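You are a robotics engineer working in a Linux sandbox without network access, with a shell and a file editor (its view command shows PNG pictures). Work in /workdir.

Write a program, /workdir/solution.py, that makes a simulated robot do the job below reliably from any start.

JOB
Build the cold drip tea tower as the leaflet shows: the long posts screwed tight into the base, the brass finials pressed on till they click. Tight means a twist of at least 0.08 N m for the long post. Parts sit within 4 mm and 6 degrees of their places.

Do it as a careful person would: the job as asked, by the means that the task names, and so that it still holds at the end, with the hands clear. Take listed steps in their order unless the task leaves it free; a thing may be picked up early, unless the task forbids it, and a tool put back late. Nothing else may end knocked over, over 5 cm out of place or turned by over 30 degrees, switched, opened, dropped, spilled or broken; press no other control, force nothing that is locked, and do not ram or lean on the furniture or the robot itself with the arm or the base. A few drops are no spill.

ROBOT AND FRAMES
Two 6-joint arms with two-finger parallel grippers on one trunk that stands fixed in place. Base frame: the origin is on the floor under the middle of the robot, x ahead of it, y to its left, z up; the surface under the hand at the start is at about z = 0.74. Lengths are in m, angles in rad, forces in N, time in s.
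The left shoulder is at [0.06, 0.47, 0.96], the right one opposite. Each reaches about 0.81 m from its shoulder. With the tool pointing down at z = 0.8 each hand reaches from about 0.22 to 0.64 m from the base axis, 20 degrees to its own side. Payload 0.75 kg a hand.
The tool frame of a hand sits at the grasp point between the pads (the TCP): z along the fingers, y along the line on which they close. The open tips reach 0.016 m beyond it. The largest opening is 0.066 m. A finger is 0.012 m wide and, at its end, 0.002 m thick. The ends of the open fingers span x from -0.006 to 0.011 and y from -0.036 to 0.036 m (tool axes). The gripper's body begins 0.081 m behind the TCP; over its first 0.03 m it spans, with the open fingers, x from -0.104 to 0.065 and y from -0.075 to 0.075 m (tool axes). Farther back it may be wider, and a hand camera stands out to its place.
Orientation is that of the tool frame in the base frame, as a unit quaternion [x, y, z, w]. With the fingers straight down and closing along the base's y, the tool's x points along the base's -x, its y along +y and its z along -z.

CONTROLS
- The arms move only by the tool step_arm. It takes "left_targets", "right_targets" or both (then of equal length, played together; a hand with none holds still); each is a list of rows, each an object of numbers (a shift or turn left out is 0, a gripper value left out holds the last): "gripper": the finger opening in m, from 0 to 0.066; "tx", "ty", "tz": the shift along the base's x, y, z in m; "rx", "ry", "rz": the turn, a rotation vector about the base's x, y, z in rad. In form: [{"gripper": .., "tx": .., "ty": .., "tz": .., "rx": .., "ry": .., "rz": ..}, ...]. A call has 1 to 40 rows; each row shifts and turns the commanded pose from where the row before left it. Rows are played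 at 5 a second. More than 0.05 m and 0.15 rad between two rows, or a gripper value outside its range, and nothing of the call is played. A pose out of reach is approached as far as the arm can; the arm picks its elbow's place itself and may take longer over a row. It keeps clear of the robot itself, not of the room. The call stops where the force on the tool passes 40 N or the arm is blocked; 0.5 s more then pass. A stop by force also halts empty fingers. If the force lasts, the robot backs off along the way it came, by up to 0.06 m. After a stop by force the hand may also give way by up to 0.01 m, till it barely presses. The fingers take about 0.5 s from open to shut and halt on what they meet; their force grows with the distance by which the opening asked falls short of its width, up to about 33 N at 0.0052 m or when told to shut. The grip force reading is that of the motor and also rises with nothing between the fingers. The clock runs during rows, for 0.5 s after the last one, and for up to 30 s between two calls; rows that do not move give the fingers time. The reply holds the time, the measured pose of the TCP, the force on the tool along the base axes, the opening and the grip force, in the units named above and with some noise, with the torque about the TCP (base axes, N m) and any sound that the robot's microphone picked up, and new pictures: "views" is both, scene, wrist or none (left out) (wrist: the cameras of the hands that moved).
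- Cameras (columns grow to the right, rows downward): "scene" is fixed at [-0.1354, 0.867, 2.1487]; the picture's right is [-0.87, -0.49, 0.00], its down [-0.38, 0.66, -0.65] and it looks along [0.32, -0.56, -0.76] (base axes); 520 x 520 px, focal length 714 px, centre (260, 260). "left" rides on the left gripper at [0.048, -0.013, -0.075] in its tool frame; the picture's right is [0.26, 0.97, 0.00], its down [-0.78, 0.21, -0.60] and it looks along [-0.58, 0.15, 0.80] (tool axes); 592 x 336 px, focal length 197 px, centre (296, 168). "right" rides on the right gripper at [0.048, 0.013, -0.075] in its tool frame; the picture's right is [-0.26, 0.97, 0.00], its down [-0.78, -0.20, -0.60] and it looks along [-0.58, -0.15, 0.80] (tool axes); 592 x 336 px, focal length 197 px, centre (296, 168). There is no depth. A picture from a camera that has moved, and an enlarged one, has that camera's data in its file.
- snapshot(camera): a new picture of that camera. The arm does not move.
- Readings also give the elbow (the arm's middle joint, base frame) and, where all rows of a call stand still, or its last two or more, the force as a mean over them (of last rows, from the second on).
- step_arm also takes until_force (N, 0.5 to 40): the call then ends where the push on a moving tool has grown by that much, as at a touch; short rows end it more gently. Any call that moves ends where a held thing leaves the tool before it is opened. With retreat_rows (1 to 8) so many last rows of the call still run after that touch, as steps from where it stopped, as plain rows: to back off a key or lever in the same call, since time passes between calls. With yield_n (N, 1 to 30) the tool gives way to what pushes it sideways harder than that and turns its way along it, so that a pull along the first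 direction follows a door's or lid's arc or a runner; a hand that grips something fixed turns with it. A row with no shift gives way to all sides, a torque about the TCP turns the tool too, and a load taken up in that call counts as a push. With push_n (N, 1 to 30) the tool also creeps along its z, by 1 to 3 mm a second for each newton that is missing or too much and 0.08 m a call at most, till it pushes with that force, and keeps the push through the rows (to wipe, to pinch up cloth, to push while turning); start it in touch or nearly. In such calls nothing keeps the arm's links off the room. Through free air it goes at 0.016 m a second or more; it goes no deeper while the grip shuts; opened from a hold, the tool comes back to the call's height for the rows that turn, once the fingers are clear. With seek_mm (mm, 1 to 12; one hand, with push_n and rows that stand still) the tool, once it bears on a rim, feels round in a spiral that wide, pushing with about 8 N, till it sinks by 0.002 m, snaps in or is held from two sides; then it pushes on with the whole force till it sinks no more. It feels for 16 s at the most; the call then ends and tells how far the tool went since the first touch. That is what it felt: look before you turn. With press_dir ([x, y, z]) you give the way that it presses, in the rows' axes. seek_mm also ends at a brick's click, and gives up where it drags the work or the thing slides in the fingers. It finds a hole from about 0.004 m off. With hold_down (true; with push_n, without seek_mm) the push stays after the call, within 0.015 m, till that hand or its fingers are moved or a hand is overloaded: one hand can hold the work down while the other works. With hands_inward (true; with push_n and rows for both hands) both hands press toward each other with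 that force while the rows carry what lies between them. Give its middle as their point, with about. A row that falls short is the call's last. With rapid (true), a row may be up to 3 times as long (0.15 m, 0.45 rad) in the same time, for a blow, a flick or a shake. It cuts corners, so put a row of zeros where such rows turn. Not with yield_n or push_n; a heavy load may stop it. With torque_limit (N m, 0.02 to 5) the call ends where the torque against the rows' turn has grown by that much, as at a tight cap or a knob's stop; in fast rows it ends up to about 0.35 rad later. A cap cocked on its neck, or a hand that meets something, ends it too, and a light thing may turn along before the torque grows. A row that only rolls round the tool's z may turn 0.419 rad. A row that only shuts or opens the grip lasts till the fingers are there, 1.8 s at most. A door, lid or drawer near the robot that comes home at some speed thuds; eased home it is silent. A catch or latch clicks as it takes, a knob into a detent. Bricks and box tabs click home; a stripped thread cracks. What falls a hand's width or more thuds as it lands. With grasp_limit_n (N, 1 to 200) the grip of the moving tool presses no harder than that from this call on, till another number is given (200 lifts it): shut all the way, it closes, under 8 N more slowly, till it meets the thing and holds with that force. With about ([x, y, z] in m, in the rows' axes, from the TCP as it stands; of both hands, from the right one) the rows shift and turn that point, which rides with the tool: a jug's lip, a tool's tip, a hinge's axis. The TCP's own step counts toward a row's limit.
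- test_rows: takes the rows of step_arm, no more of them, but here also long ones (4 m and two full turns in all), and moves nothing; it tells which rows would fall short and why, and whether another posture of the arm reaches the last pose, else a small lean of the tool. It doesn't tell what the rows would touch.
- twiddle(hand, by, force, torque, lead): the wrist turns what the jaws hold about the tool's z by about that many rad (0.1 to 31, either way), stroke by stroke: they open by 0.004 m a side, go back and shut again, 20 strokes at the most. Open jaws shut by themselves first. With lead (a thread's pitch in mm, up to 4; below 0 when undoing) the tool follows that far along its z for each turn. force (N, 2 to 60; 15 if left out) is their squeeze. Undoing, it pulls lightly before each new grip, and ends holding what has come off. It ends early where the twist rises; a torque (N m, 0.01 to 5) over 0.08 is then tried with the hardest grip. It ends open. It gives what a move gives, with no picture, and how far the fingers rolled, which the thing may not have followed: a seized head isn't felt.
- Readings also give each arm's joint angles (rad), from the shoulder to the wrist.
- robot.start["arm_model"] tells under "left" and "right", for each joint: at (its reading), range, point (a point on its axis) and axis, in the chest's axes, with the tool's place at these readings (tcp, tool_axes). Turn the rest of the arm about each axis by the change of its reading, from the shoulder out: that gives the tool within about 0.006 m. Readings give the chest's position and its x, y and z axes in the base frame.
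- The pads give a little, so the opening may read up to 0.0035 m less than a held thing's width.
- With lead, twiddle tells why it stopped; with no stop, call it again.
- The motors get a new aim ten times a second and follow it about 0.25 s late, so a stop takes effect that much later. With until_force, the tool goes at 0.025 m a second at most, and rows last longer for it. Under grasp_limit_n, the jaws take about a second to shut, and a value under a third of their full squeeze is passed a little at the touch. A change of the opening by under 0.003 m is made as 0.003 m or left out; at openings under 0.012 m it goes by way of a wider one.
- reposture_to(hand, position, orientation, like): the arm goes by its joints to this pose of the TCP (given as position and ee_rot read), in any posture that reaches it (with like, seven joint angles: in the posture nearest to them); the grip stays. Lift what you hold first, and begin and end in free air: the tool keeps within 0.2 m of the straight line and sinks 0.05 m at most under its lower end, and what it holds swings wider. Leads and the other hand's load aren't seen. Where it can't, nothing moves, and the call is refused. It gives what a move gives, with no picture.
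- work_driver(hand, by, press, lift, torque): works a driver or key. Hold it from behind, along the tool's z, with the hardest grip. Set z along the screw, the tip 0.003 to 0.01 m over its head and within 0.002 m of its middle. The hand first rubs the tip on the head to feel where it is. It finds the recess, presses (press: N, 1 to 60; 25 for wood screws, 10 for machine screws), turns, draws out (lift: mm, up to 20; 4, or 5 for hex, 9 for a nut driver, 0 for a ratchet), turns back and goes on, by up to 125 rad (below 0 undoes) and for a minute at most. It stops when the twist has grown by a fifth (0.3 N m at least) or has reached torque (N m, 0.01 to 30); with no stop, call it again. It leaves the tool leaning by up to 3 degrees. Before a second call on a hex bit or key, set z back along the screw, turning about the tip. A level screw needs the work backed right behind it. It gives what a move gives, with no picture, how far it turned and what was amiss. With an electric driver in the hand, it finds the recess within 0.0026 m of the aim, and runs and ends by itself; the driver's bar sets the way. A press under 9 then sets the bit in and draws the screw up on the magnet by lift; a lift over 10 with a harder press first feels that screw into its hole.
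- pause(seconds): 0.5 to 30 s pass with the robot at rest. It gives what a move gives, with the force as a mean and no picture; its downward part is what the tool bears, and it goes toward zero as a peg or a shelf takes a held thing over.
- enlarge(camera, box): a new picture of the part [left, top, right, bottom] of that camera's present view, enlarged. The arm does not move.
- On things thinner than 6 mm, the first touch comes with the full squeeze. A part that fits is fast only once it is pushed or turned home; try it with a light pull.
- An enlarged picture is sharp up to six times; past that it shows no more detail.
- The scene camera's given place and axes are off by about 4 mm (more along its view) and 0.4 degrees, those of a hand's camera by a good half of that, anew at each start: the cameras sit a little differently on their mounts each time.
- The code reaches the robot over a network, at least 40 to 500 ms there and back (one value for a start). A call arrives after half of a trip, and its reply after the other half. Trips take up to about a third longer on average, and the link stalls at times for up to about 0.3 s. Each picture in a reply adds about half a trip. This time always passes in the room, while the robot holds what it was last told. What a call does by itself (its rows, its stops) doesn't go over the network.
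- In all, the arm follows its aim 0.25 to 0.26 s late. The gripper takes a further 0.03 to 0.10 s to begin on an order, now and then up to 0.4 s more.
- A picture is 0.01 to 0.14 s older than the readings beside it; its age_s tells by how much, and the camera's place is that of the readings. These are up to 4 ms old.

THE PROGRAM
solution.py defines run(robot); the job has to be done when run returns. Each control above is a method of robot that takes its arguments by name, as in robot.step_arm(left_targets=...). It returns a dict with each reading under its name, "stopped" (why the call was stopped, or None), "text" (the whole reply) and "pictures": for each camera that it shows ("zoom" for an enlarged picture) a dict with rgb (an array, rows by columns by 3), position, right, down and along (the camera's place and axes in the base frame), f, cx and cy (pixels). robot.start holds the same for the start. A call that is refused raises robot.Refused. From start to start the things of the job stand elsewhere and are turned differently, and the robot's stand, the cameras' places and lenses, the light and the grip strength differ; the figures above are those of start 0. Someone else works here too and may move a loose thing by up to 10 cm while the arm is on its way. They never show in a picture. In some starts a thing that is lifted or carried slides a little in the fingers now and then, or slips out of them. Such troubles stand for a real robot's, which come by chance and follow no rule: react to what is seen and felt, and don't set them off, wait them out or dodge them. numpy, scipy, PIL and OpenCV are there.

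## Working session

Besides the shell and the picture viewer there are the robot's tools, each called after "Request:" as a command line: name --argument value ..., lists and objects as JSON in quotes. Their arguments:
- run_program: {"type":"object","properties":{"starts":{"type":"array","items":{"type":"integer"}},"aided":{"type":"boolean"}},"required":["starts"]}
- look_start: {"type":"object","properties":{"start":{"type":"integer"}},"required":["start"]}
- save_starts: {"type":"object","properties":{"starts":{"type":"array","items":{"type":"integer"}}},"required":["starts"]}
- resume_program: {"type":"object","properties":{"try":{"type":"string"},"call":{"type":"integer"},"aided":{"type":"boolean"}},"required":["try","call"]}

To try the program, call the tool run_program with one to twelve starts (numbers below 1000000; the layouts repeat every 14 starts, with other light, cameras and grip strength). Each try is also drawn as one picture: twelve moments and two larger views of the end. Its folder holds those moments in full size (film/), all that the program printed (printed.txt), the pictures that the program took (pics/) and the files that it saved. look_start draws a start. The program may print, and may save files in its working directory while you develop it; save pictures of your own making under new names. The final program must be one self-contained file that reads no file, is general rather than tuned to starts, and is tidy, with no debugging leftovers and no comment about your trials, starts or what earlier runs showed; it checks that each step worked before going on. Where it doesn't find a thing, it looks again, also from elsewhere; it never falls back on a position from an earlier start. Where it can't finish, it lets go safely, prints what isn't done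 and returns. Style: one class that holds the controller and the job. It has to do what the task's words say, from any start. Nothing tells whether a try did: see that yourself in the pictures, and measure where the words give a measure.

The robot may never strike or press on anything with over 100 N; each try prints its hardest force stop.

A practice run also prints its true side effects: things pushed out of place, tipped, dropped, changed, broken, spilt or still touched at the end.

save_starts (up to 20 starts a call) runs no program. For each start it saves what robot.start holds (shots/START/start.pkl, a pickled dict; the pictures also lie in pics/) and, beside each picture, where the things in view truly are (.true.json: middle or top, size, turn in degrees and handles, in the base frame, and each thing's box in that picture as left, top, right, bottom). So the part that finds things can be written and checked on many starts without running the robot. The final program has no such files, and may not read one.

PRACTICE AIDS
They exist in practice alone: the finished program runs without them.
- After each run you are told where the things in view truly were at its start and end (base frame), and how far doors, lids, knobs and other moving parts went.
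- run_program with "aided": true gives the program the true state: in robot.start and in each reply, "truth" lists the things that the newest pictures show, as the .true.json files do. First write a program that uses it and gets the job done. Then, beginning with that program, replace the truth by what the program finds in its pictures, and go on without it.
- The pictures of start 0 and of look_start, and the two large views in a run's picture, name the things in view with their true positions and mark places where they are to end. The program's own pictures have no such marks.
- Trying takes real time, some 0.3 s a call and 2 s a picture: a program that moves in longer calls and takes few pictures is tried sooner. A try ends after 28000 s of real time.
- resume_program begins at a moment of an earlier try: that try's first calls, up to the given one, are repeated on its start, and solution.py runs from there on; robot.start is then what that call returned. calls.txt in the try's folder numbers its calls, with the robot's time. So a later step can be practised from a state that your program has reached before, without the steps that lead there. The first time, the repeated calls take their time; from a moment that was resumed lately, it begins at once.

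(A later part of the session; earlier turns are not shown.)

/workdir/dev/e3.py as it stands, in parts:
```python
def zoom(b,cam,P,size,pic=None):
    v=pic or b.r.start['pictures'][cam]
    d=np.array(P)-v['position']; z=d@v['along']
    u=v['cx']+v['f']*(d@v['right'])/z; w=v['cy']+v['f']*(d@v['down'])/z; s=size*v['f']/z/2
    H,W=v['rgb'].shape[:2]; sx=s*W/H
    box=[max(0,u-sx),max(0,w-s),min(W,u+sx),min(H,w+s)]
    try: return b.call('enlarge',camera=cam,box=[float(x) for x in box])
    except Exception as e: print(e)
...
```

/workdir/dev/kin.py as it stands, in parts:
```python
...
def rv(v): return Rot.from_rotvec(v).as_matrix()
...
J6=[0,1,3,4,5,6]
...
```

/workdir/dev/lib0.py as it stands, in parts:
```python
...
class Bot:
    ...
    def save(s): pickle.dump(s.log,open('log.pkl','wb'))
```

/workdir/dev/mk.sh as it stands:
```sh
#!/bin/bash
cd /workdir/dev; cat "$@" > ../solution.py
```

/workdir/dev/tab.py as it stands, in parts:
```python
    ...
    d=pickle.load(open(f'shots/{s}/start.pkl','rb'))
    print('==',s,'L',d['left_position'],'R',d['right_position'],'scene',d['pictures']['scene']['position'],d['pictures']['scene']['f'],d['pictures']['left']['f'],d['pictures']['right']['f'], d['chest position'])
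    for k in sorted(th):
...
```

View /tmp/m.png

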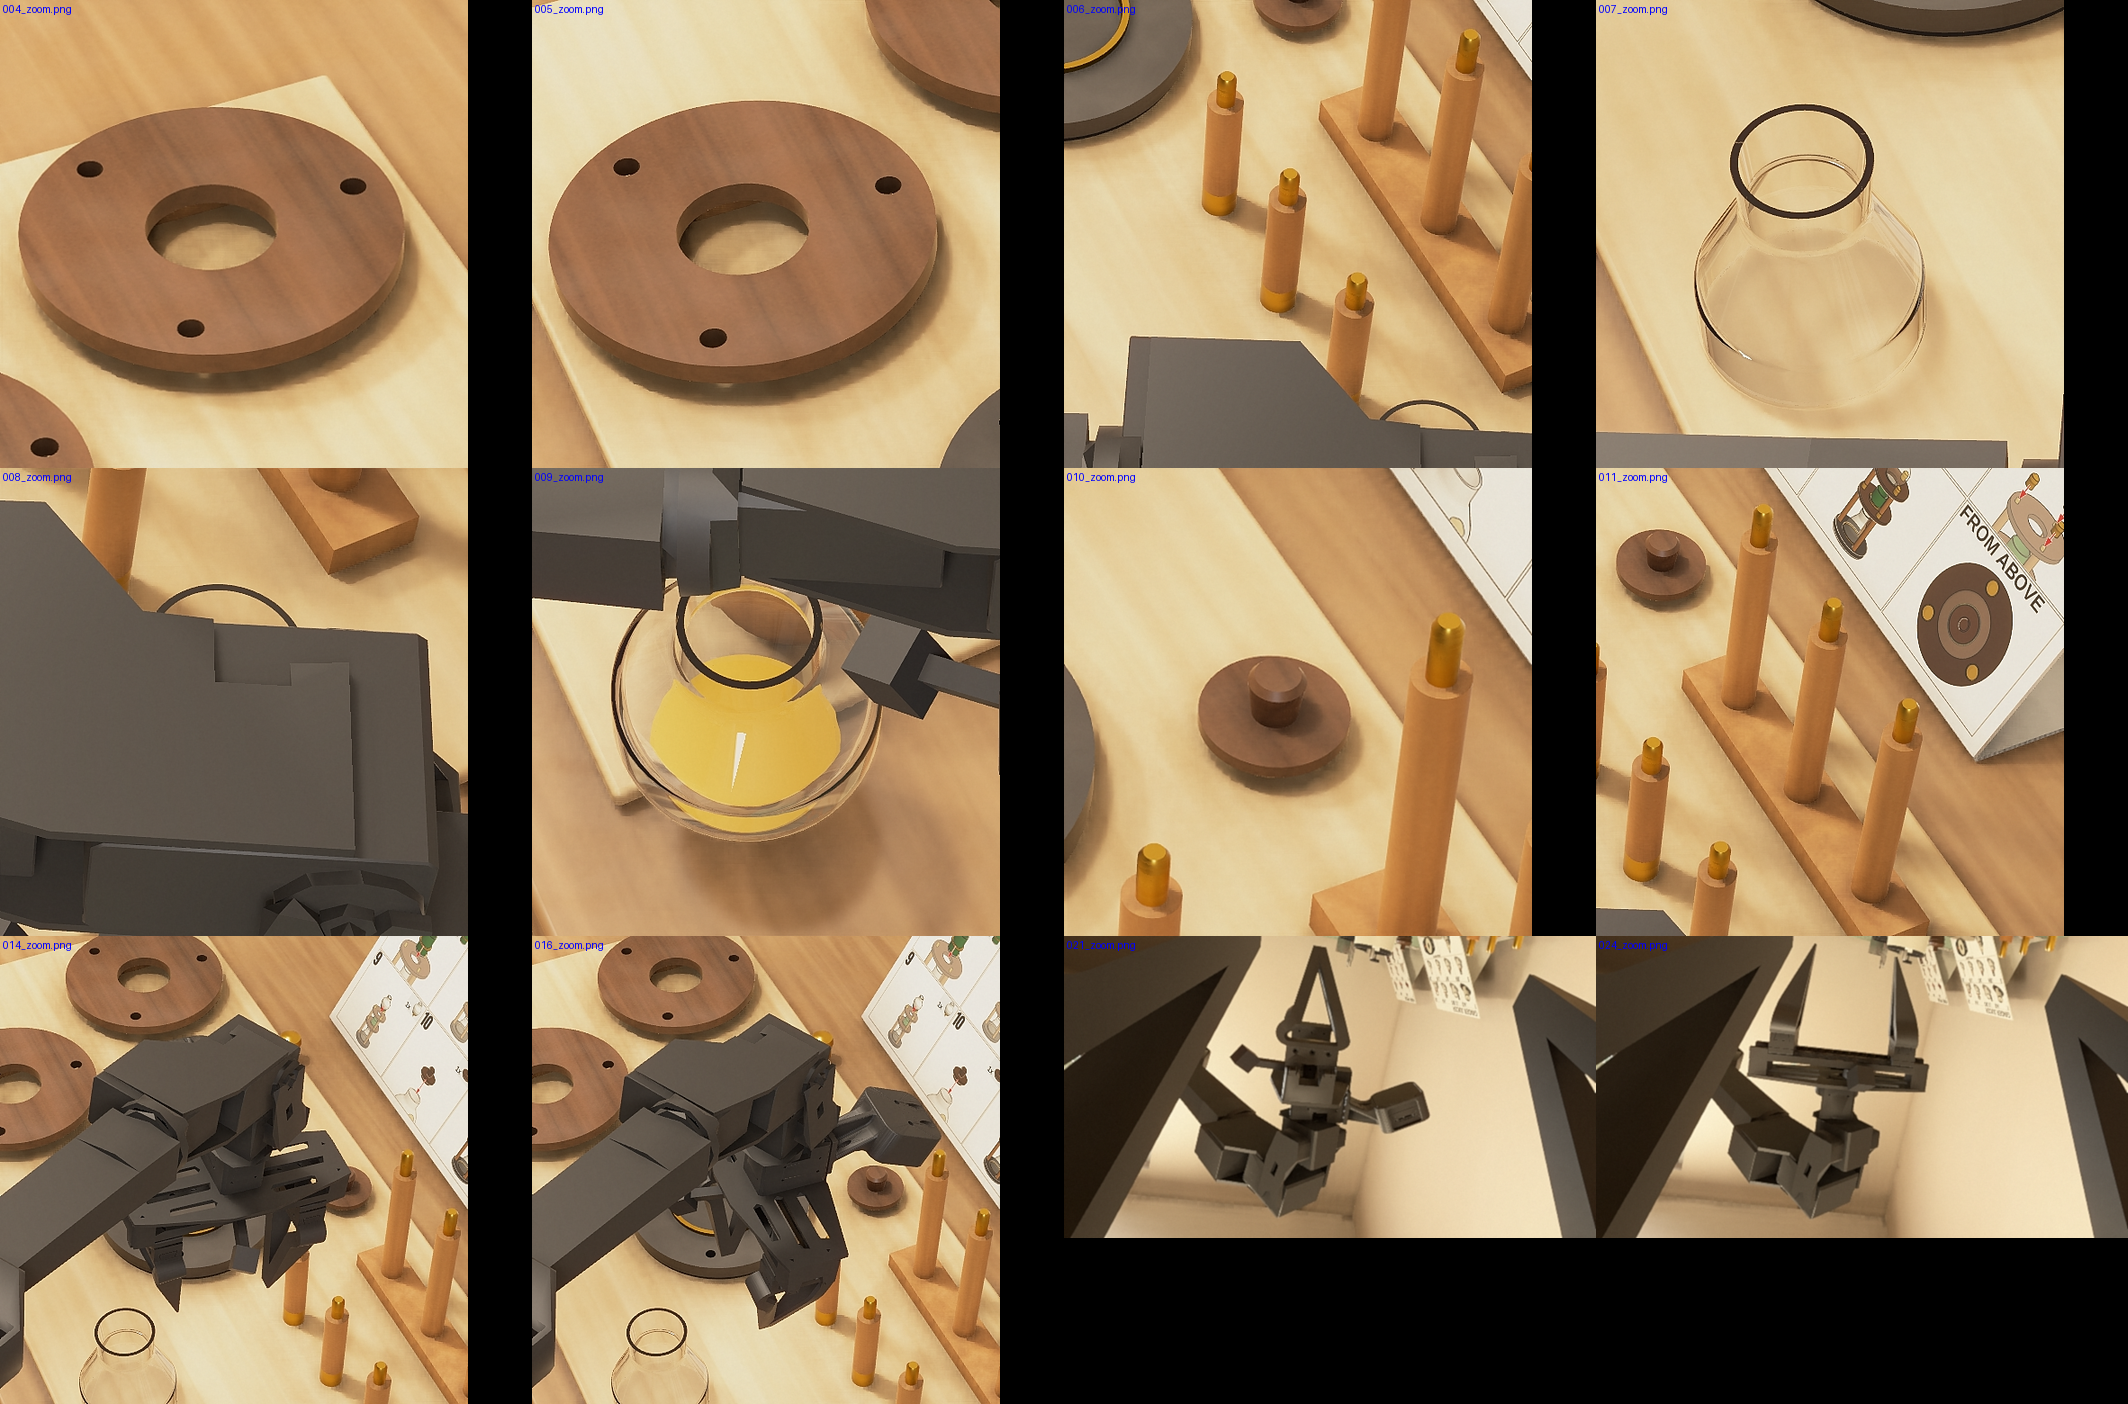

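```bash
cd /workdir/dev; cat > dv.py <<'E'
import numpy as np, cv2, pickle, json
from scipy.optimize import least_squares
from kin import *
np.set_printoptions(precision=2,suppress=True,linewidth=200)
class V:
    def __init__(s,d):
        s.rgb=d['rgb']; s.p=np.array(d['position'],float); s.R=Rot.from_matrix(np.array([d['right'],d['down'],d['along']]).T).as_matrix()
        s.f=d['f']; s.c=np.array([d['cx'],d['cy']]); s.img=cv2.GaussianBlur(s.rgb.astype(np.float32),(0,0),.7)
    def px(s,P,x=None):
        p,R=(s.p,s.R) if x is None else (s.p+x[:3],rv(x[3:6])@s.R)
        d=(P-p)@R; return s.c+s.f*d[...,:2]/d[...,2:]
    def at(s,uv):
        uv=(uv-.5).astype(np.float32); return cv2.remap(s.img,uv[...,0],uv[...,1],cv2.INTER_LINEAR,borderMode=cv2.BORDER_REPLICATE)
def load(png):
    d=json.load(open(png[:-4]+'.json')); d['rgb']=cv2.imread(png)[:,:,::-1].copy(); return V(d)
def circle(c,r,n=60,a0=0,a1=2*np.pi):
    a=np.linspace(a0,a1,n,endpoint=False)+(a1-a0)/n/2; u=np.c_[np.cos(a),np.sin(a),0*a]
    return np.array(c)+r*u,np.c_[-u[:,1],u[:,0],0*a]
def find(v,P,T,L,pol,x=None):
    uv=v.px(P,x); t=v.px(P+1e-4*T,x)-uv; t/=np.linalg.norm(t,axis=1)[:,None]; n=np.c_[-t[:,1],t[:,0]]
    s=np.arange(-L-1,L+1.01,.5); I=v.at(uv[:,None]+s[None,:,None]*n[:,None])
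    g=I[:,2:]-I[:,:-2]; s=s[1:-1]; m=np.linalg.norm(g,axis=2)
    m=m*((g.sum(2)*pol[:,None])>=0)
    k=np.argmax((m*np.exp(-.5*(s/L)**2))[:,1:-1],1)+1; i=np.arange(len(k))
    a,b,c=m[i,k-1],m[i,k],m[i,k+1]; off=s[k]+.5*np.clip(.5*(a-c)/np.minimum(a-2*b+c,-1e-6),-1,1)
    H,W=v.rgb.shape[:2]; ok=(b>5)&(b>=a)&(b>=c)&(uv[:,0]>3)&(uv[:,1]>3)&(uv[:,0]<W-3)&(uv[:,1]<H-3)
    return uv+off[:,None]*n,n,ok
def grid(v,c,half,z0,z1,sc=4,x=None,along=None):
    "picture resampled on the upright plane through c that faces the camera; sc px per mm"
    d=np.array(c[:2])-v.p[:2]; d/=np.linalg.norm(d); e=np.array([d[1],-d[0],0])
    a=np.arange(-half,half,1e-3/sc); z=np.arange(z1,z0,-1e-3/sc)
    P=np.array([c[0],c[1],0])+a[None,:,None]*e+z[:,None,None]*np.array([0,0,1])
    im=v.at(v.px(P,x)).clip(0,255).astype(np.uint8).copy()
    for k in range(int(np.ceil(z0*100)),int(z1*100)+1):
        y=int((z1-k/100)*1e3*sc); cv2.line(im,(0,y),(12,y),(0,0,255),1); cv2.putText(im,str(k*10),(14,y+4),0,.35,(0,0,255))
    return im
E
cat > a2.py <<'E'
from dv import *
def solve(views,base,names,x0):
    B=np.array(base)
    def model(x,v):
        g=dict(zip(names,x[6:])); S=[]
        az=np.arctan2(v.p[1]-B[1],v.p[0]-B[0]); far=(az+np.pi/2+.1,az+1.5*np.pi-.1); near=(az-1.4,az+1.4)
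        def add(c,z,r,n,pol,arc=(0,2*np.pi)):
            P,T=circle([c[0],c[1],z],r,n,*arc); S.append((P,T,np.full(n,pol)))
        add(B,g['bz'],.082,40,1,far); add(B,g['bz'],.082,40,0,near); add(B,.772,g['ro'],30,-1,far); add(B,.772,g['ri'],30,1,near)
        for k in range(3):
            u=np.array([np.cos(np.pi/2+k*2*np.pi/3),np.sin(np.pi/2+k*2*np.pi/3)])
            add(B+g['pc']*u,g['bz'],g['bh'],12,1)
            for o in ([-.095,.205],[.085,.305]): add(B+o+g['pc']*u,.772,g['sh'],12,1)
        for o in ([-.095,.205],[.085,.305]):
            add(B+o,.772,.082,40,1,far); add(B+o,.772,g['sc'],30,-1,near)
        for y in (-.15,-.22,-.29):
            for ox,k,z0 in ((.035,'s',.77),(.13,'l',.79)):
                c=np.r_[B+[ox,y],0]; d=c-v.p; d[2]=0; d/=np.linalg.norm(d); e=np.array([d[1],-d[0],0])
                top=.855 if k=='s' else .915
                for sg in (1,-1):
                    z=np.linspace(z0,top-.03,10); S.append((c+sg*g['pr']*e+z[:,None]*[0,0,1],np.tile([0,0,1.],(10,1)),np.zeros(10)))
                    z=np.linspace(top-.012,top-.005,4); S.append((c+sg*g['pin']*e+z[:,None]*[0,0,1],np.tile([0,0,1.],(4,1)),np.zeros(4)))
                add(c,top,g['pt'],8,0); add(c,top-g['pl'],g['pr'],8,0,near)
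        return [np.concatenate(a) for a in zip(*S)]
    x=np.array(x0,float)
    for L in (30,20,12,8,5,3,2,2):
        M=[find(v,*model(x,v)[:2],L,model(x,v)[2],x) for v in views]
        def res(y):
            if L>6: y=np.r_[y[:6],x[6:]]
            return np.concatenate([(((v.px(model(y,v)[0],y)-m[0])*m[1]).sum(1))[m[2]] for v,m in zip(views,M)]+[y[:3]/.01,y[3:6]/.01])
        r=least_squares(res,x,loss='cauchy',f_scale=max(.5,L/4),x_scale=1e-3); x=r.x if L<=6 else np.r_[r.x[:6],x[6:]]
    print(len(r.fun),np.median(abs(r.fun)),x[:6]*1e3,{k:round(a*1e3,2) for k,a in zip(names,x[6:])})
    out=[]
    for v in views:
        im=v.rgb.copy()
        for u in v.px(model(x,v)[0],x): cv2.circle(im,(int(u[0]),int(u[1])),0,(0,0,255),2)
        out.append(im)
    return x,out
g=dict(bz=.768,ro=.046,ri=.042,pc=.066,bh=.0046,sh=.0055,sc=.0275,pr=.0095,pin=.0048,pt=.003,pl=.022)
vs=[load(f'../runs/003_start9/pics/00{k}_zoom.png') for k in (6,7,8)]
x,o=solve(vs,(.485,.06),list(g),[0]*6+list(g.values())); np.save('/tmp/x9.npy',x)
vs=[load(f'../runs/006_start2/pics/0{k}_zoom.png') for k in ('04','05','06','10','11','12')]
x,o2=solve(vs,(.485,.01),list(g),[0]*6+list(x[6:])); np.save('/tmp/x2.npy',x)
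cv2.imwrite('/tmp/m.png',np.hstack(o)[:,:,::-1])
E
python3 a2.py
```

```text
534 0.1066036756861407 [-1.19  0.13  1.94 -5.96  6.85  3.74] {'bz': np.float64(767.98), 'ro': np.float64(46.16), 'ri': np.float64(41.98), 'pc': np.float64(50.75), 'bh': np.float64(0.91), 'sh': np.float64(227539.76), 'sc': np.float64(28.14), 'pr': np.float64(9.34), 'pin': np.float64(4.89), 'pt': np.float64(3.42), 'pl': np.float64(20.0)}Traceback (most recent call last):
  File "/workdir/dev/a2.py", line 42, in <module>
    vs=[load(f'../runs/006_start2/pics/0{k}_zoom.png') for k in ('04','05','06','10','11','12')]
        ~~~~^^^^^^^^^^^^^^^^^^^^^^^^^^^^^^^^^^^^^^^^^^
  File "/workdir/dev/dv.py", line 15, in load
    d=json.load(open(png[:-4]+'.json')); d['rgb']=cv2.imread(png)[:,:,::-1].copy(); return V(d)
                ~~~~^^^^^^^^^^^^^^^^^^
FileNotFoundError: [Errno 2] No such file or directory: '../runs/006_start2/pics/012_zoom.json'
```

View /tmp/m.png

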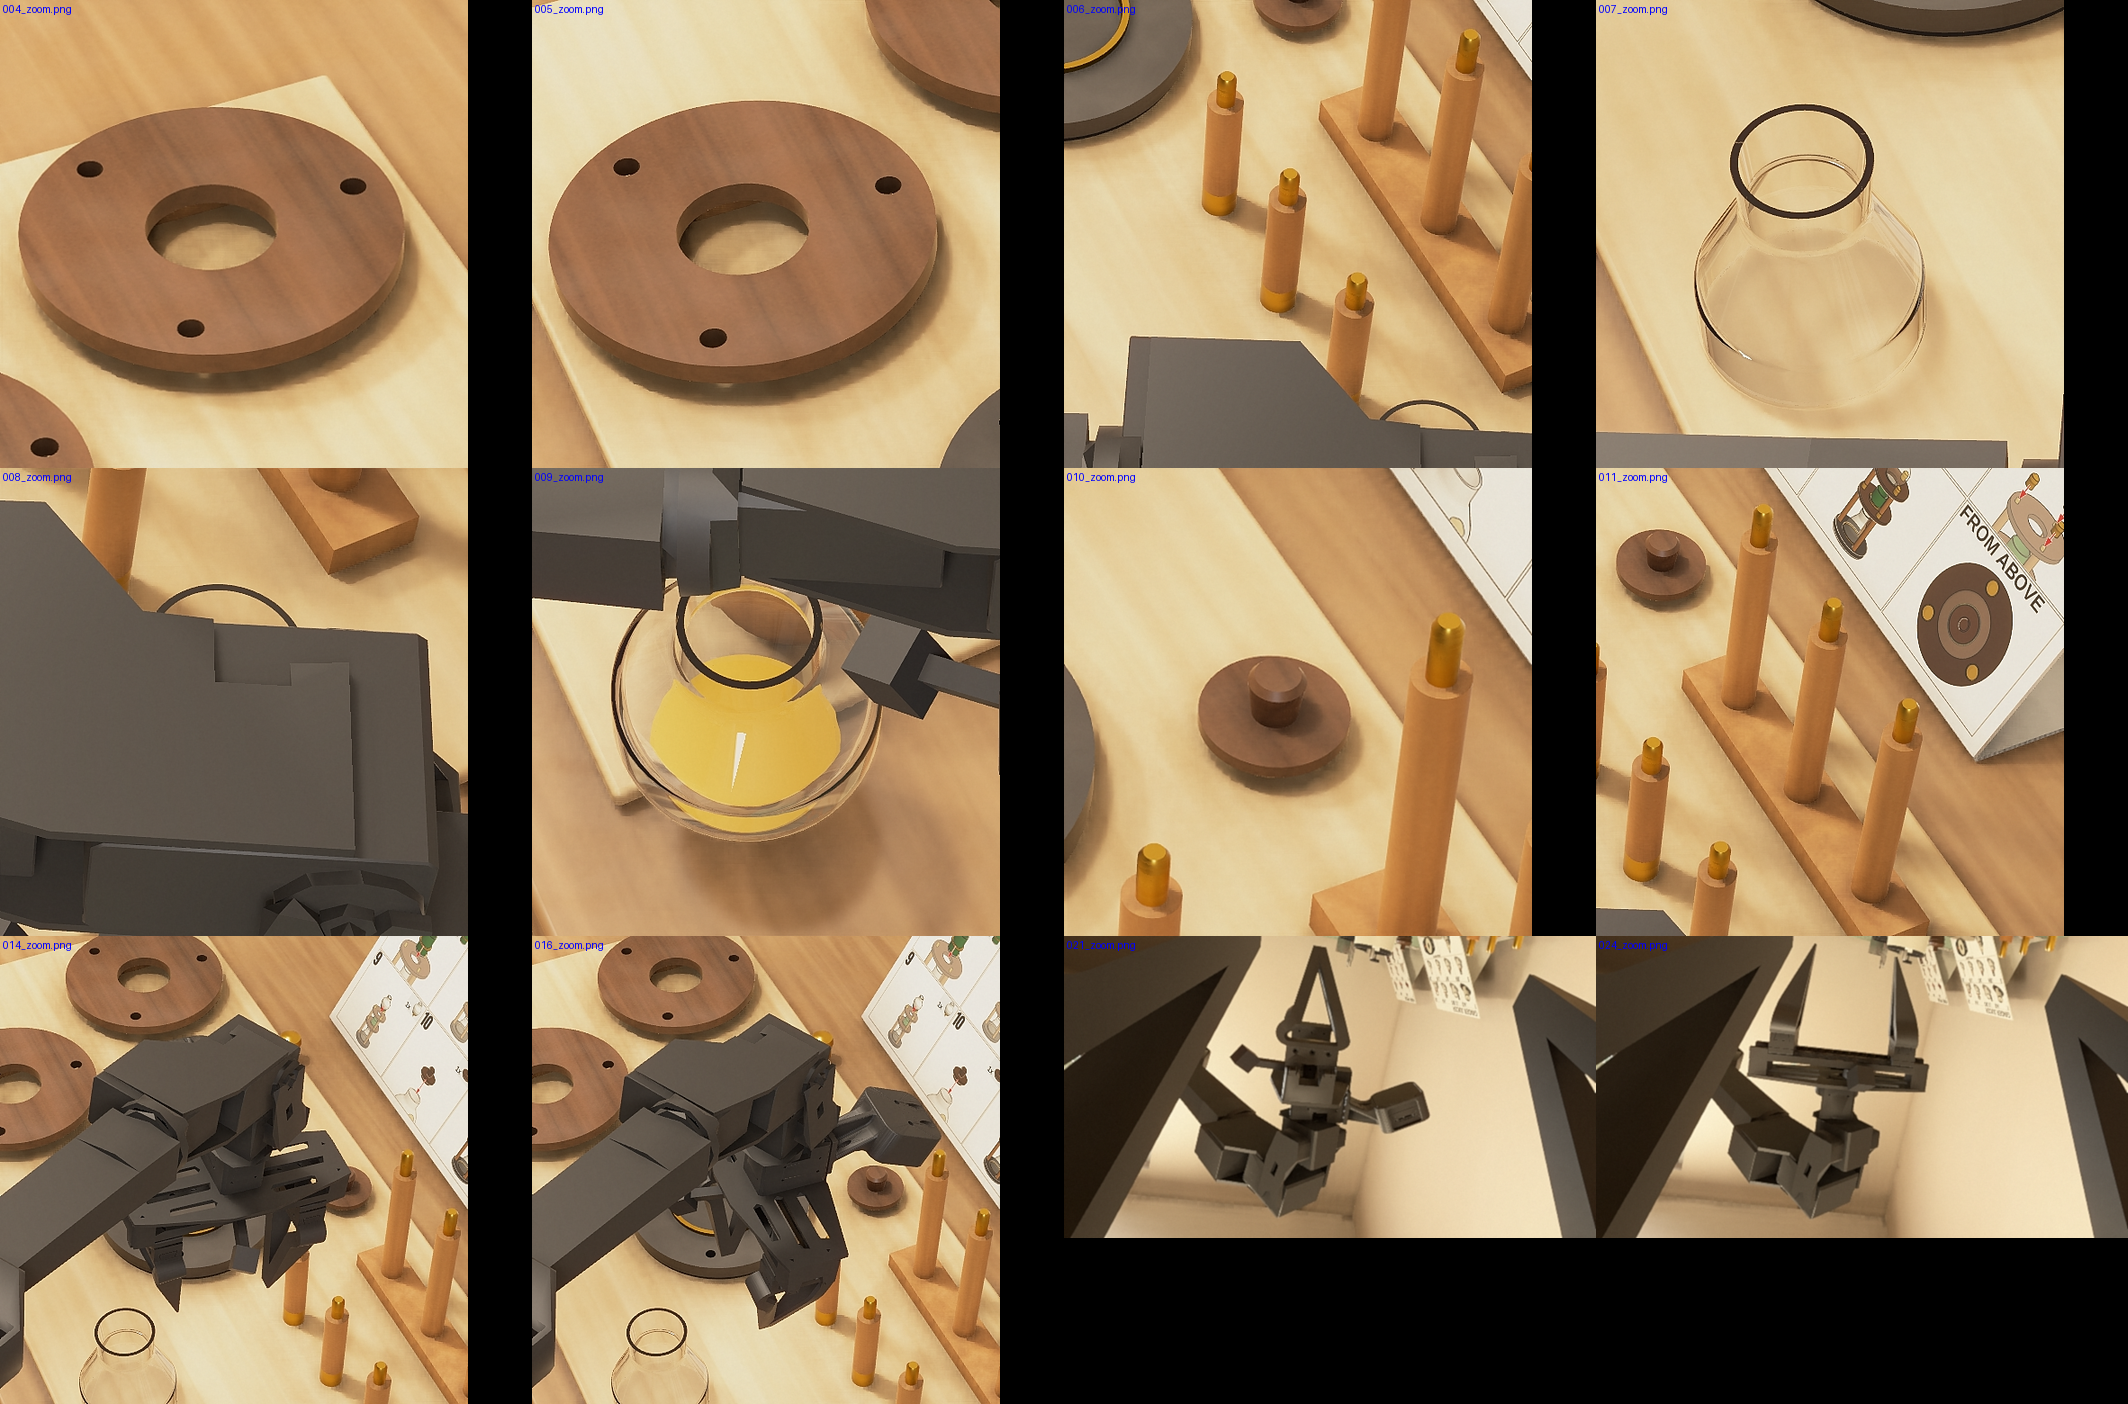

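```bash
cd /workdir/dev; cat > a3.py <<'E'
from dv import *
x=np.load('/tmp/x9.npy')
for k,c,z in((6,(.485,.06),.768),(7,(.39,.265),.772),(7,(.57,.365),.772)):
    v=load(f'../runs/003_start9/pics/00{k}_zoom.png')
    a=np.arange(-.09,.09,.00025); X,Y=np.meshgrid(a,a)
    im=v.at(v.px(np.dstack([X+c[0],Y+c[1],X*0+z]),x)).sum(2)
    m=((im<.55*np.median(im[np.hypot(X,Y)<.075]))&(np.hypot(X,Y)<.078)&(np.hypot(X,Y)>.05)).astype(np.uint8)
    n,l,st,ce=cv2.connectedComponentsWithStats(m)
    for s,e in zip(st[1:],ce[1:]):
        if s[4]>200: e=e*.25-90; print(k,np.hypot(*e),np.degrees(np.arctan2(e[1],e[0])),np.sqrt(s[4]/np.pi)*.25)
E
python3 a3.py
```

```text
6 65.95613707256393 -120.03932984706131 4.259537945889915
6 66.0187274173817 0.04452516381271961 4.188893944215043
6 66.0830289215015 119.98838498289291 4.257202032390474
7 65.91283117375102 -120.04609332792396 5.271852799293833
7 66.02523289690662 0.1198956231983013 5.3057073571182745
7 66.11447130766238 119.92025075387923 5.36165660929284
7 65.82061244980177 -120.033841573881 5.168958896291586
7 66.17637481335778 0.1928385596605339 5.230177419927503
7 66.1639044692123 119.84934182031165 5.281278611932404
```

```bash
cd /workdir/dev; sed -i 's/np.pi\/2+k\*2/k*2/g; s/,.11.,.12.))/,"11"))/; s/{k:round(a\*1e3,2)/{k:round(float(a)*1e3,2)/' a2.py; sed -i "s/'11','12')/'11')/" a2.py; python3 a2.py
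cat > a4.py <<'E'
from dv import *
x9=np.load('/tmp/x9.npy');x2=np.load('/tmp/x2.npy')
def top(v,c,z,x,half=.05):
    a=np.arange(-half,half,.0001); out=[]
    for t in np.linspace(0,np.pi,12,endpoint=False):
        P=np.c_[c[0]+a*np.cos(t),c[1]+a*np.sin(t),z+0*a]; I=v.at(v.px(P,x)[None])[0].sum(1)
        d=I<(np.percentile(I,2)+np.median(I))/2; e=a[1:][d[1:]!=d[:-1]]
        if len(e)==4: out.append([(e[3]-e[0])/2,(e[2]-e[1])/2,e.mean()])
    print(np.median(out,0)*1e3,len(out))
r='../runs/006_start2/pics/'
top(load(r+'007_zoom.png'),(.358,-.16),.84,x2,.03)
top(load(r+'009_zoom.png'),(.344,-.413),.866,x2,.03)
v=load('../runs/003_start9/pics/009_zoom.png')
top(v,(.595,-.328),.822,x9,.032);top(v,(.45,-.341),.876,x9,.03);top(v,(.32,-.16),.84,x9,.03)
E
python3 a4.py
```

```text
647 0.109875391286478 [-1.13  0.1   1.85 -5.95  6.84  3.82] {'bz': 767.96, 'ro': 46.11, 'ri': 42.01, 'pc': 66.02, 'bh': 4.33, 'sh': 5.42, 'sc': 28.16, 'pr': 9.35, 'pin': 4.87, 'pt': 3.42, 'pl': 20.05}
694 0.11158602952319645 [ 4.99  4.3  -0.78 -2.28 -1.47 -3.17] {'bz': 767.94, 'ro': 46.56, 'ri': 42.03, 'pc': 65.99, 'bh': -301.73, 'sh': 5.64, 'sc': 28.18, 'pr': 9.41, 'pin': 4.94, 'pt': 3.39, 'pl': 20.11}
nan 0
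[23.75 21.32  0.41] 2
nan 0
[24.   21.15  0.12] 11
[23.85 21.3  -0.01] 12
numpy/_core/fromnumeric.py:3860: RuntimeWarning: Mean of empty slice.
  return _methods._mean(a, axis=axis, dtype=dtype,
numpy/_core/_methods.py:144: RuntimeWarning: invalid value encountered in scalar divide
  ret = ret.dtype.type(ret / rcount)
```

```bash
cd /workdir/dev; cat > a5.py <<'E'
from dv import *
L=pickle.load(open('../runs/006_start2/log.pkl','rb'))
out=[]
Z=[i for i,l in enumerate(L) if l[0]=='enlarge' and l[1]['camera']=='left']
for i,ax in zip(Z,(0,1)):
    v=V(L[i][2]['pictures']['zoom']); j=i
    while 'right_position' not in L[j][2]: j-=1
    r=L[j][2]; p=np.array(r['right_position']); R=Rot.from_quat(r['right_ee_rot']).as_matrix()
    print(p,v.p,(v.p-p)@R)
    sc=2.5;a=np.arange(-.13,.13,1e-3/sc); z=np.arange(-.22,.05,1e-3/sc)
    P=p+a[None,:,None]*R[:,ax]+z[:,None,None]*R[:,2]
    im=(255*(v.at(v.px(P))/255).clip(0,1)**.6).astype(np.uint8).copy()
    for k in range(-120,130,20):
        cv2.line(im,(int((k+130)*sc),0),(int((k+130)*sc),999),(0,120,255),1); cv2.putText(im,str(k),(int((k+130)*sc),12),0,.35,(255,0,0))
    for k in range(-220,50,20):
        cv2.line(im,(0,int((k+220)*sc)),(999,int((k+220)*sc)),(0,120,255),1); cv2.putText(im,str(k),(0,int((k+220)*sc)),0,.35,(255,0,0))
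    out.append(im)
cv2.imwrite('/tmp/m.png',np.hstack(out)[:,:,::-1])
E
python3 a5.py
```

```text
[ 0.4  -0.05  0.99] [0.39 0.29 1.  ] [ 0.01  0.34 -0.01]
[ 0.4  -0.05  0.99] [0.39 0.29 1.  ] [ 0.34 -0.01 -0.02]
```

View /tmp/m.png

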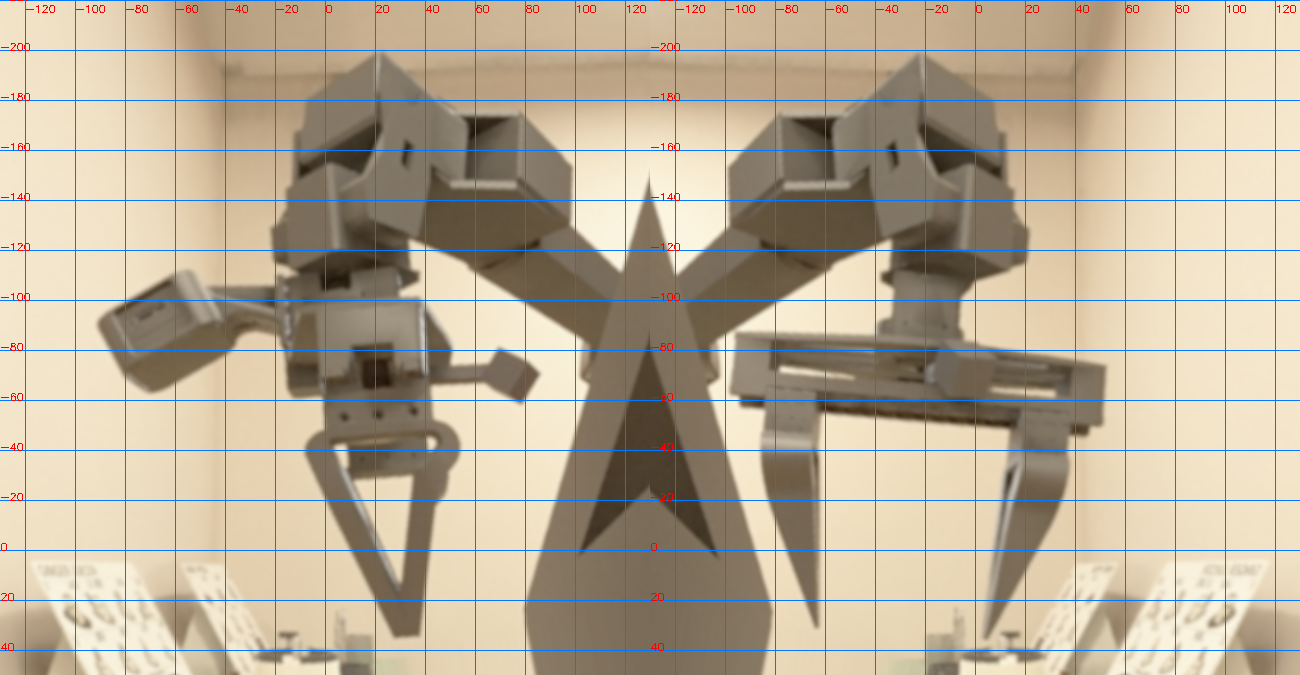

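```bash
cd /workdir/dev
cat > pnp.py <<'E'
from dv import *
def world(v,B,p=None):
    p=v.p if p is None else p; B=np.array(B); S=[]
    def add(c,z,r,n,pol,keep=0):
        P,T=circle([c[0],c[1],z],r,n); f=((p-P)*(P-[c[0],c[1],z])).sum(1)
        k=np.ones(n,bool) if keep==0 else (f*keep>0)
        S.append((P[k],T[k],np.full(k.sum(),pol)))
    add(B,.768,.082,90,1,-1); add(B,.772,.046,50,-1,-1); add(B,.768,.046,50,-1,1); add(B,.772,.042,50,1,1); add(B,.768,.042,50,1,-1)
    for k in range(3):
        u=.066*np.array([np.cos(k*2*np.pi/3),np.sin(k*2*np.pi/3)])
        add(B+u,.768,.00435,10,1)
        for o in ([-.095,.205],[.085,.305]): add(B+o+u,.772,.0055,10,1)
    for o in ([-.095,.205],[.085,.305]):
        add(B+o,.772,.082,70,1,-1); add(B+o,.772,.0282,30,-1,1)
    for y in (-.15,-.22,-.29):
        for ox,top,z0 in ((.035,.855,.755),(.13,.915,.775)):
            c=np.r_[B+[ox,y],0]; d=c-p; d[2]=0; D=np.linalg.norm(d); d/=D; e=np.array([d[1],-d[0],0])
            for sg in (1,-1):
                for r,z in ((.0094,np.linspace(z0,top-.022,12)),(.0049,np.linspace(top-.012,top-.004,3))):
                    s=min(r/D,.99); S.append((c+r*(sg*np.sqrt(1-s*s)*e-s*d)+z[:,None]*[0,0,1],np.tile([0,0,1.],(len(z),1)),np.zeros(len(z))))
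    return [np.concatenate(a) for a in zip(*S)]
def pnp(v,B,mask,x0=None,coarse=True):
    x=np.zeros(6) if x0 is None else x0.copy(); H,W=mask.shape
    gx=cv2.Sobel(cv2.GaussianBlur(v.img,(0,0),1.5),-1,1,0)/8; gy=cv2.Sobel(cv2.GaussianBlur(v.img,(0,0),1.5),-1,0,1)/8
    gx[mask]=0; gy[mask]=0
    def vis(P,x):
        uv=v.px(P,x); z=((P-v.p-x[:3])@(rv(x[3:])@v.R))[:,2]
        k=(z>.02)&(uv[:,0]>0)&(uv[:,1]>0)&(uv[:,0]<W-1)&(uv[:,1]<H-1); k[k]=~mask[uv[k,1].astype(int),uv[k,0].astype(int)]
        return k,uv
    P,T,pol=world(v,B,v.p+x[:3])
    if coarse:
        best=(-1,None); rng=np.random.default_rng(0)
        def score(y):
            k,uv=vis(P,y); t=v.px(P[k]+1e-4*T[k],y)-uv[k]; t/=np.linalg.norm(t,axis=1)[:,None]; i=uv[k].astype(int)
            g=-gx[i[:,1],i[:,0]]*t[:,1:]+gy[i[:,1],i[:,0]]*t[:,:1]; m=np.linalg.norm(g,axis=1)*(g.sum(1)*pol[k]>=0)
            return np.minimum(m,8).sum()
        pop=[(score(y),y) for y in x+rng.normal(size=(1500,6))*[.004,.004,.004,.045,.045,.045]]
        for s in (.5,.3,.2,.1):
            pop=sorted(pop,key=lambda a:-a[0])[:15]
            pop+=[(score(y),y) for _,c in pop for y in c+s*rng.normal(size=(25,6))*[.008,.008,.008,.035,.035,.035]]
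        x=max(pop,key=lambda a:a[0])[1]
    for L in (6,4,3,2,2):
        P,T,pol=world(v,B,v.p+x[:3]); k,_=vis(P,x); P,T,pol=P[k],T[k],pol[k]
        if len(P)<10: return x,0,9,np.eye(6)
        e,n,ok=find(v,P,T,L,pol,x)
        r=least_squares(lambda y:np.r_[((v.px(P,y)-e)*n).sum(1)[ok],y[:3]/.05,y[3:]/.3],x,loss='cauchy',f_scale=max(.25,(L-1.5)/4),x_scale=1e-3); x=r.x
    return x,int((abs(r.fun)<.5).sum()),len(P),np.linalg.inv(r.jac.T@r.jac)*.3**2
if __name__=='__main__':
    import sys
    L=pickle.load(open(sys.argv[1]+'/log.pkl','rb')); B=eval(sys.argv[2]); out=[]
    for h in ('right','left'):
        R=[l[2] for l in L[1:] if h in l[2].get('pictures',{}) and h+'_position' in l[2]]
        m=np.percentile([r['pictures'][h]['rgb'].astype(float).mean(2) for r in R],85,axis=0)<105
        mask=cv2.dilate(cv2.morphologyEx(m.astype(np.uint8),cv2.MORPH_OPEN,np.ones((3,3))),np.ones((9,9)))>0
        for r in R:
            v=V(r['pictures'][h]); x,n,N,C=pnp(v,B,mask)
            Rt=Rot.from_quat(r[h+'_ee_rot']).as_matrix(); p=np.array(r[h+'_position'])
            dt=v.p+x[:3]+rv(x[3:])@(p-v.p)-p
            print(h,n,N,'tcp',dt*1e3,'rot tool',np.degrees(x[3:]@Rt),'sd',np.sqrt(np.diag(C))[:3].max().round(5)*1e3,np.array(r[h+'_joint angles'])[J6])
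            out.append((h,r,x,n,N,C))
    pickle.dump((L[0][2]['arm_model'],[(h,{k:a for k,a in r.items() if k!='pictures'},{k:a for k,a in r['pictures'][h].items() if k!='rgb'},x,n,N,C) for h,r,x,n,N,C in out]),open(sys.argv[1]+'/pnp.pkl','wb'))
E
time python3 pnp.py ../runs/005_start6 .435,.01
```

```text
right 146 193 tcp [-4.69  4.16 -0.74] rot tool [ 0.57 -0.55  1.  ] sd 0.57 [ 0.86  0.49  1.32  0.3   0.75 -0.53]
right 64 79 tcp [-3.17  6.58  0.38] rot tool [-0.51 -1.32  1.01] sd 0.73 [ 0.89  0.36  1.51 -0.5   0.58  0.72]
right 173 242 tcp [-4.08  4.71  0.24] rot tool [ 0.36 -1.06  1.07] sd 0.33 [ 0.95  0.39  1.42 -0.03  0.76 -0.01]
right 246 343 tcp [-3.91  6.52  1.12] rot tool [-0.26 -1.15  0.96] sd 0.42000000000000004 [ 0.95  0.14  1.74 -0.21  0.6   0.59]
right 79 98 tcp [-2.6   5.65  0.57] rot tool [ 0.12 -1.21  1.22] sd 0.7699999999999999 [ 0.86  0.56  1.09 -0.12  0.93  0.48]
right 177 240 tcp [-4.59  5.61 -0.22] rot tool [ 0.3  -0.87  0.79] sd 0.39 [ 0.77  0.18  1.74  0.3   0.53 -0.18]
right 229 315 tcp [-4.65  7.11  1.49] rot tool [-0.62 -1.19  0.96] sd 0.41 [ 1.07  0.17  1.77 -0.49  0.53  0.9 ]
right 133 170 tcp [-4.49  5.81  0.54] rot tool [ 0.2  -1.08  0.84] sd 0.5900000000000001 [0.83 0.21 1.61 0.01 0.61 0.14]
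right 288 362 tcp [-0.04  5.01  1.39] rot tool [-0.71 -0.26  1.17] sd 0.61 [0.94 0.33 1.42 0.17 0.82 2.48]
right 271 383 tcp [-1.44  4.46  0.96] rot tool [-0.46 -0.33  0.77] sd 0.65 [0.8  0.04 1.9  0.54 0.46 1.88]
right 275 370 tcp [-1.12  4.64  1.35] rot tool [-0.46 -0.05  0.84] sd 0.66 [0.79 0.04 1.93 0.38 0.39 1.98]
right 302 391 tcp [-0.63  5.55  1.03] rot tool [-0.78 -0.69  1.08] sd 0.8400000000000001 [0.88 0.29 1.45 0.26 0.87 2.13]
right 295 379 tcp [-0.67  5.13  1.95] rot tool [-0.45  0.34  1.02] sd 0.4 [ 0.88  0.32  1.5  -0.19  0.62  3.05]
right 277 382 tcp [-1.2   5.93  2.2 ] rot tool [-0.8  -0.17  1.06] sd 0.6 [ 0.91  0.45  1.27 -0.05  0.72  2.39]
right 275 363 tcp [-0.31  4.62  1.44] rot tool [-1.03 -0.07  1.09] sd 1.0 [ 0.81  0.27  1.47 -0.06  0.84  2.52]
right 251 332 tcp [0.07 4.91 1.74] rot tool [-0.9   0.11  1.07] sd 0.71 [ 0.87  0.27  1.52 -0.13  0.8   2.73]
left 225 298 tcp [ 4.4   4.19 -1.34] rot tool [-0.03  0.2   1.69] sd 0.46 [ 0.97  0.18  2.02 -0.59  0.24  0.75]
left 98 143 tcp [3.81 4.97 1.39] rot tool [ 1.3  -0.74  1.53] sd 15.0 [ 0.75  0.29  1.57  0.15  0.58 -0.04]
left 135 185 tcp [ 3.47  2.67 -0.1 ] rot tool [ 0.67 -1.    1.84] sd 0.55 [ 0.75  0.6   1.35  0.31  0.63 -0.66]
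left 159 190 tcp [ 4.31  3.28 -0.61] rot tool [ 0.32 -0.18  1.69] sd 0.7200000000000001 [ 0.86  0.49  1.57  0.13  0.36 -0.14]
left 161 213 tcp [3.09 1.99 0.24] rot tool [ 0.57 -0.03  1.76] sd 1.51 [ 0.77  0.2   1.75  0.14  0.53 -0.13]
left 276 352 tcp [ 3.89  1.79 -0.75] rot tool [ 0.41 -0.25  1.7 ] sd 0.34 [ 0.94  0.34  1.77  0.22  0.41 -0.35]
left 84 110 tcp [ 4.69  0.35 -0.52] rot tool [0.6  0.84 2.03] sd 2.8 [ 0.79  0.31  1.58 -0.27  0.56  0.13]
left 135 178 tcp [ 3.3   3.83 -1.13] rot tool [ 0.45 -0.14  1.61] sd 0.5 [0.82 0.48 1.66 0.01 0.4  0.21]
left 281 378 tcp [ 2.22  3.85 -2.71] rot tool [ 0.37 -0.29  1.6 ] sd 0.37 [ 0.87  0.3   1.89 -0.56  0.3  -1.68]
left 275 384 tcp [ 0.69  3.08 -3.06] rot tool [-0.27 -0.68  1.81] sd 0.25999999999999995 [ 0.84  0.55  1.4  -0.24  0.66 -2.33]
left 207 268 tcp [ 1.6   3.48 -3.2 ] rot tool [ 0.34 -0.45  1.68] sd 0.38 [ 1.    0.36  1.83 -0.51  0.36 -2.19]
left 245 333 tcp [ 1.35  2.37 -1.85] rot tool [-0.15 -0.09  1.7 ] sd 0.4 [ 0.8   0.3   1.76  0.13  0.44 -3.03]
left 266 346 tcp [ 0.99  1.86 -1.63] rot tool [ 0.   -0.13  1.73] sd 0.5599999999999999 [ 0.84  0.02  2.01  0.09  0.38 -2.66]
left 242 336 tcp [ 2.94  3.45 -2.1 ] rot tool [0.58 0.18 1.59] sd 0.37 [ 0.88  0.27  2.03 -0.16  0.02 -2.33]
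left 278 377 tcp [-0.01  2.3  -2.95] rot tool [-0.18 -0.84  1.92] sd 0.5900000000000001 [ 0.88  0.42  1.51 -0.21  0.75 -2.09]
left 318 401 tcp [ 0.64  2.35 -2.63] rot tool [-0.3  -0.54  1.88] sd 0.64 [ 0.83  0.36  1.39 -0.12  0.67 -2.53]
real	0m18.501s
user	0m17.772s
sys	0m0.310s
```

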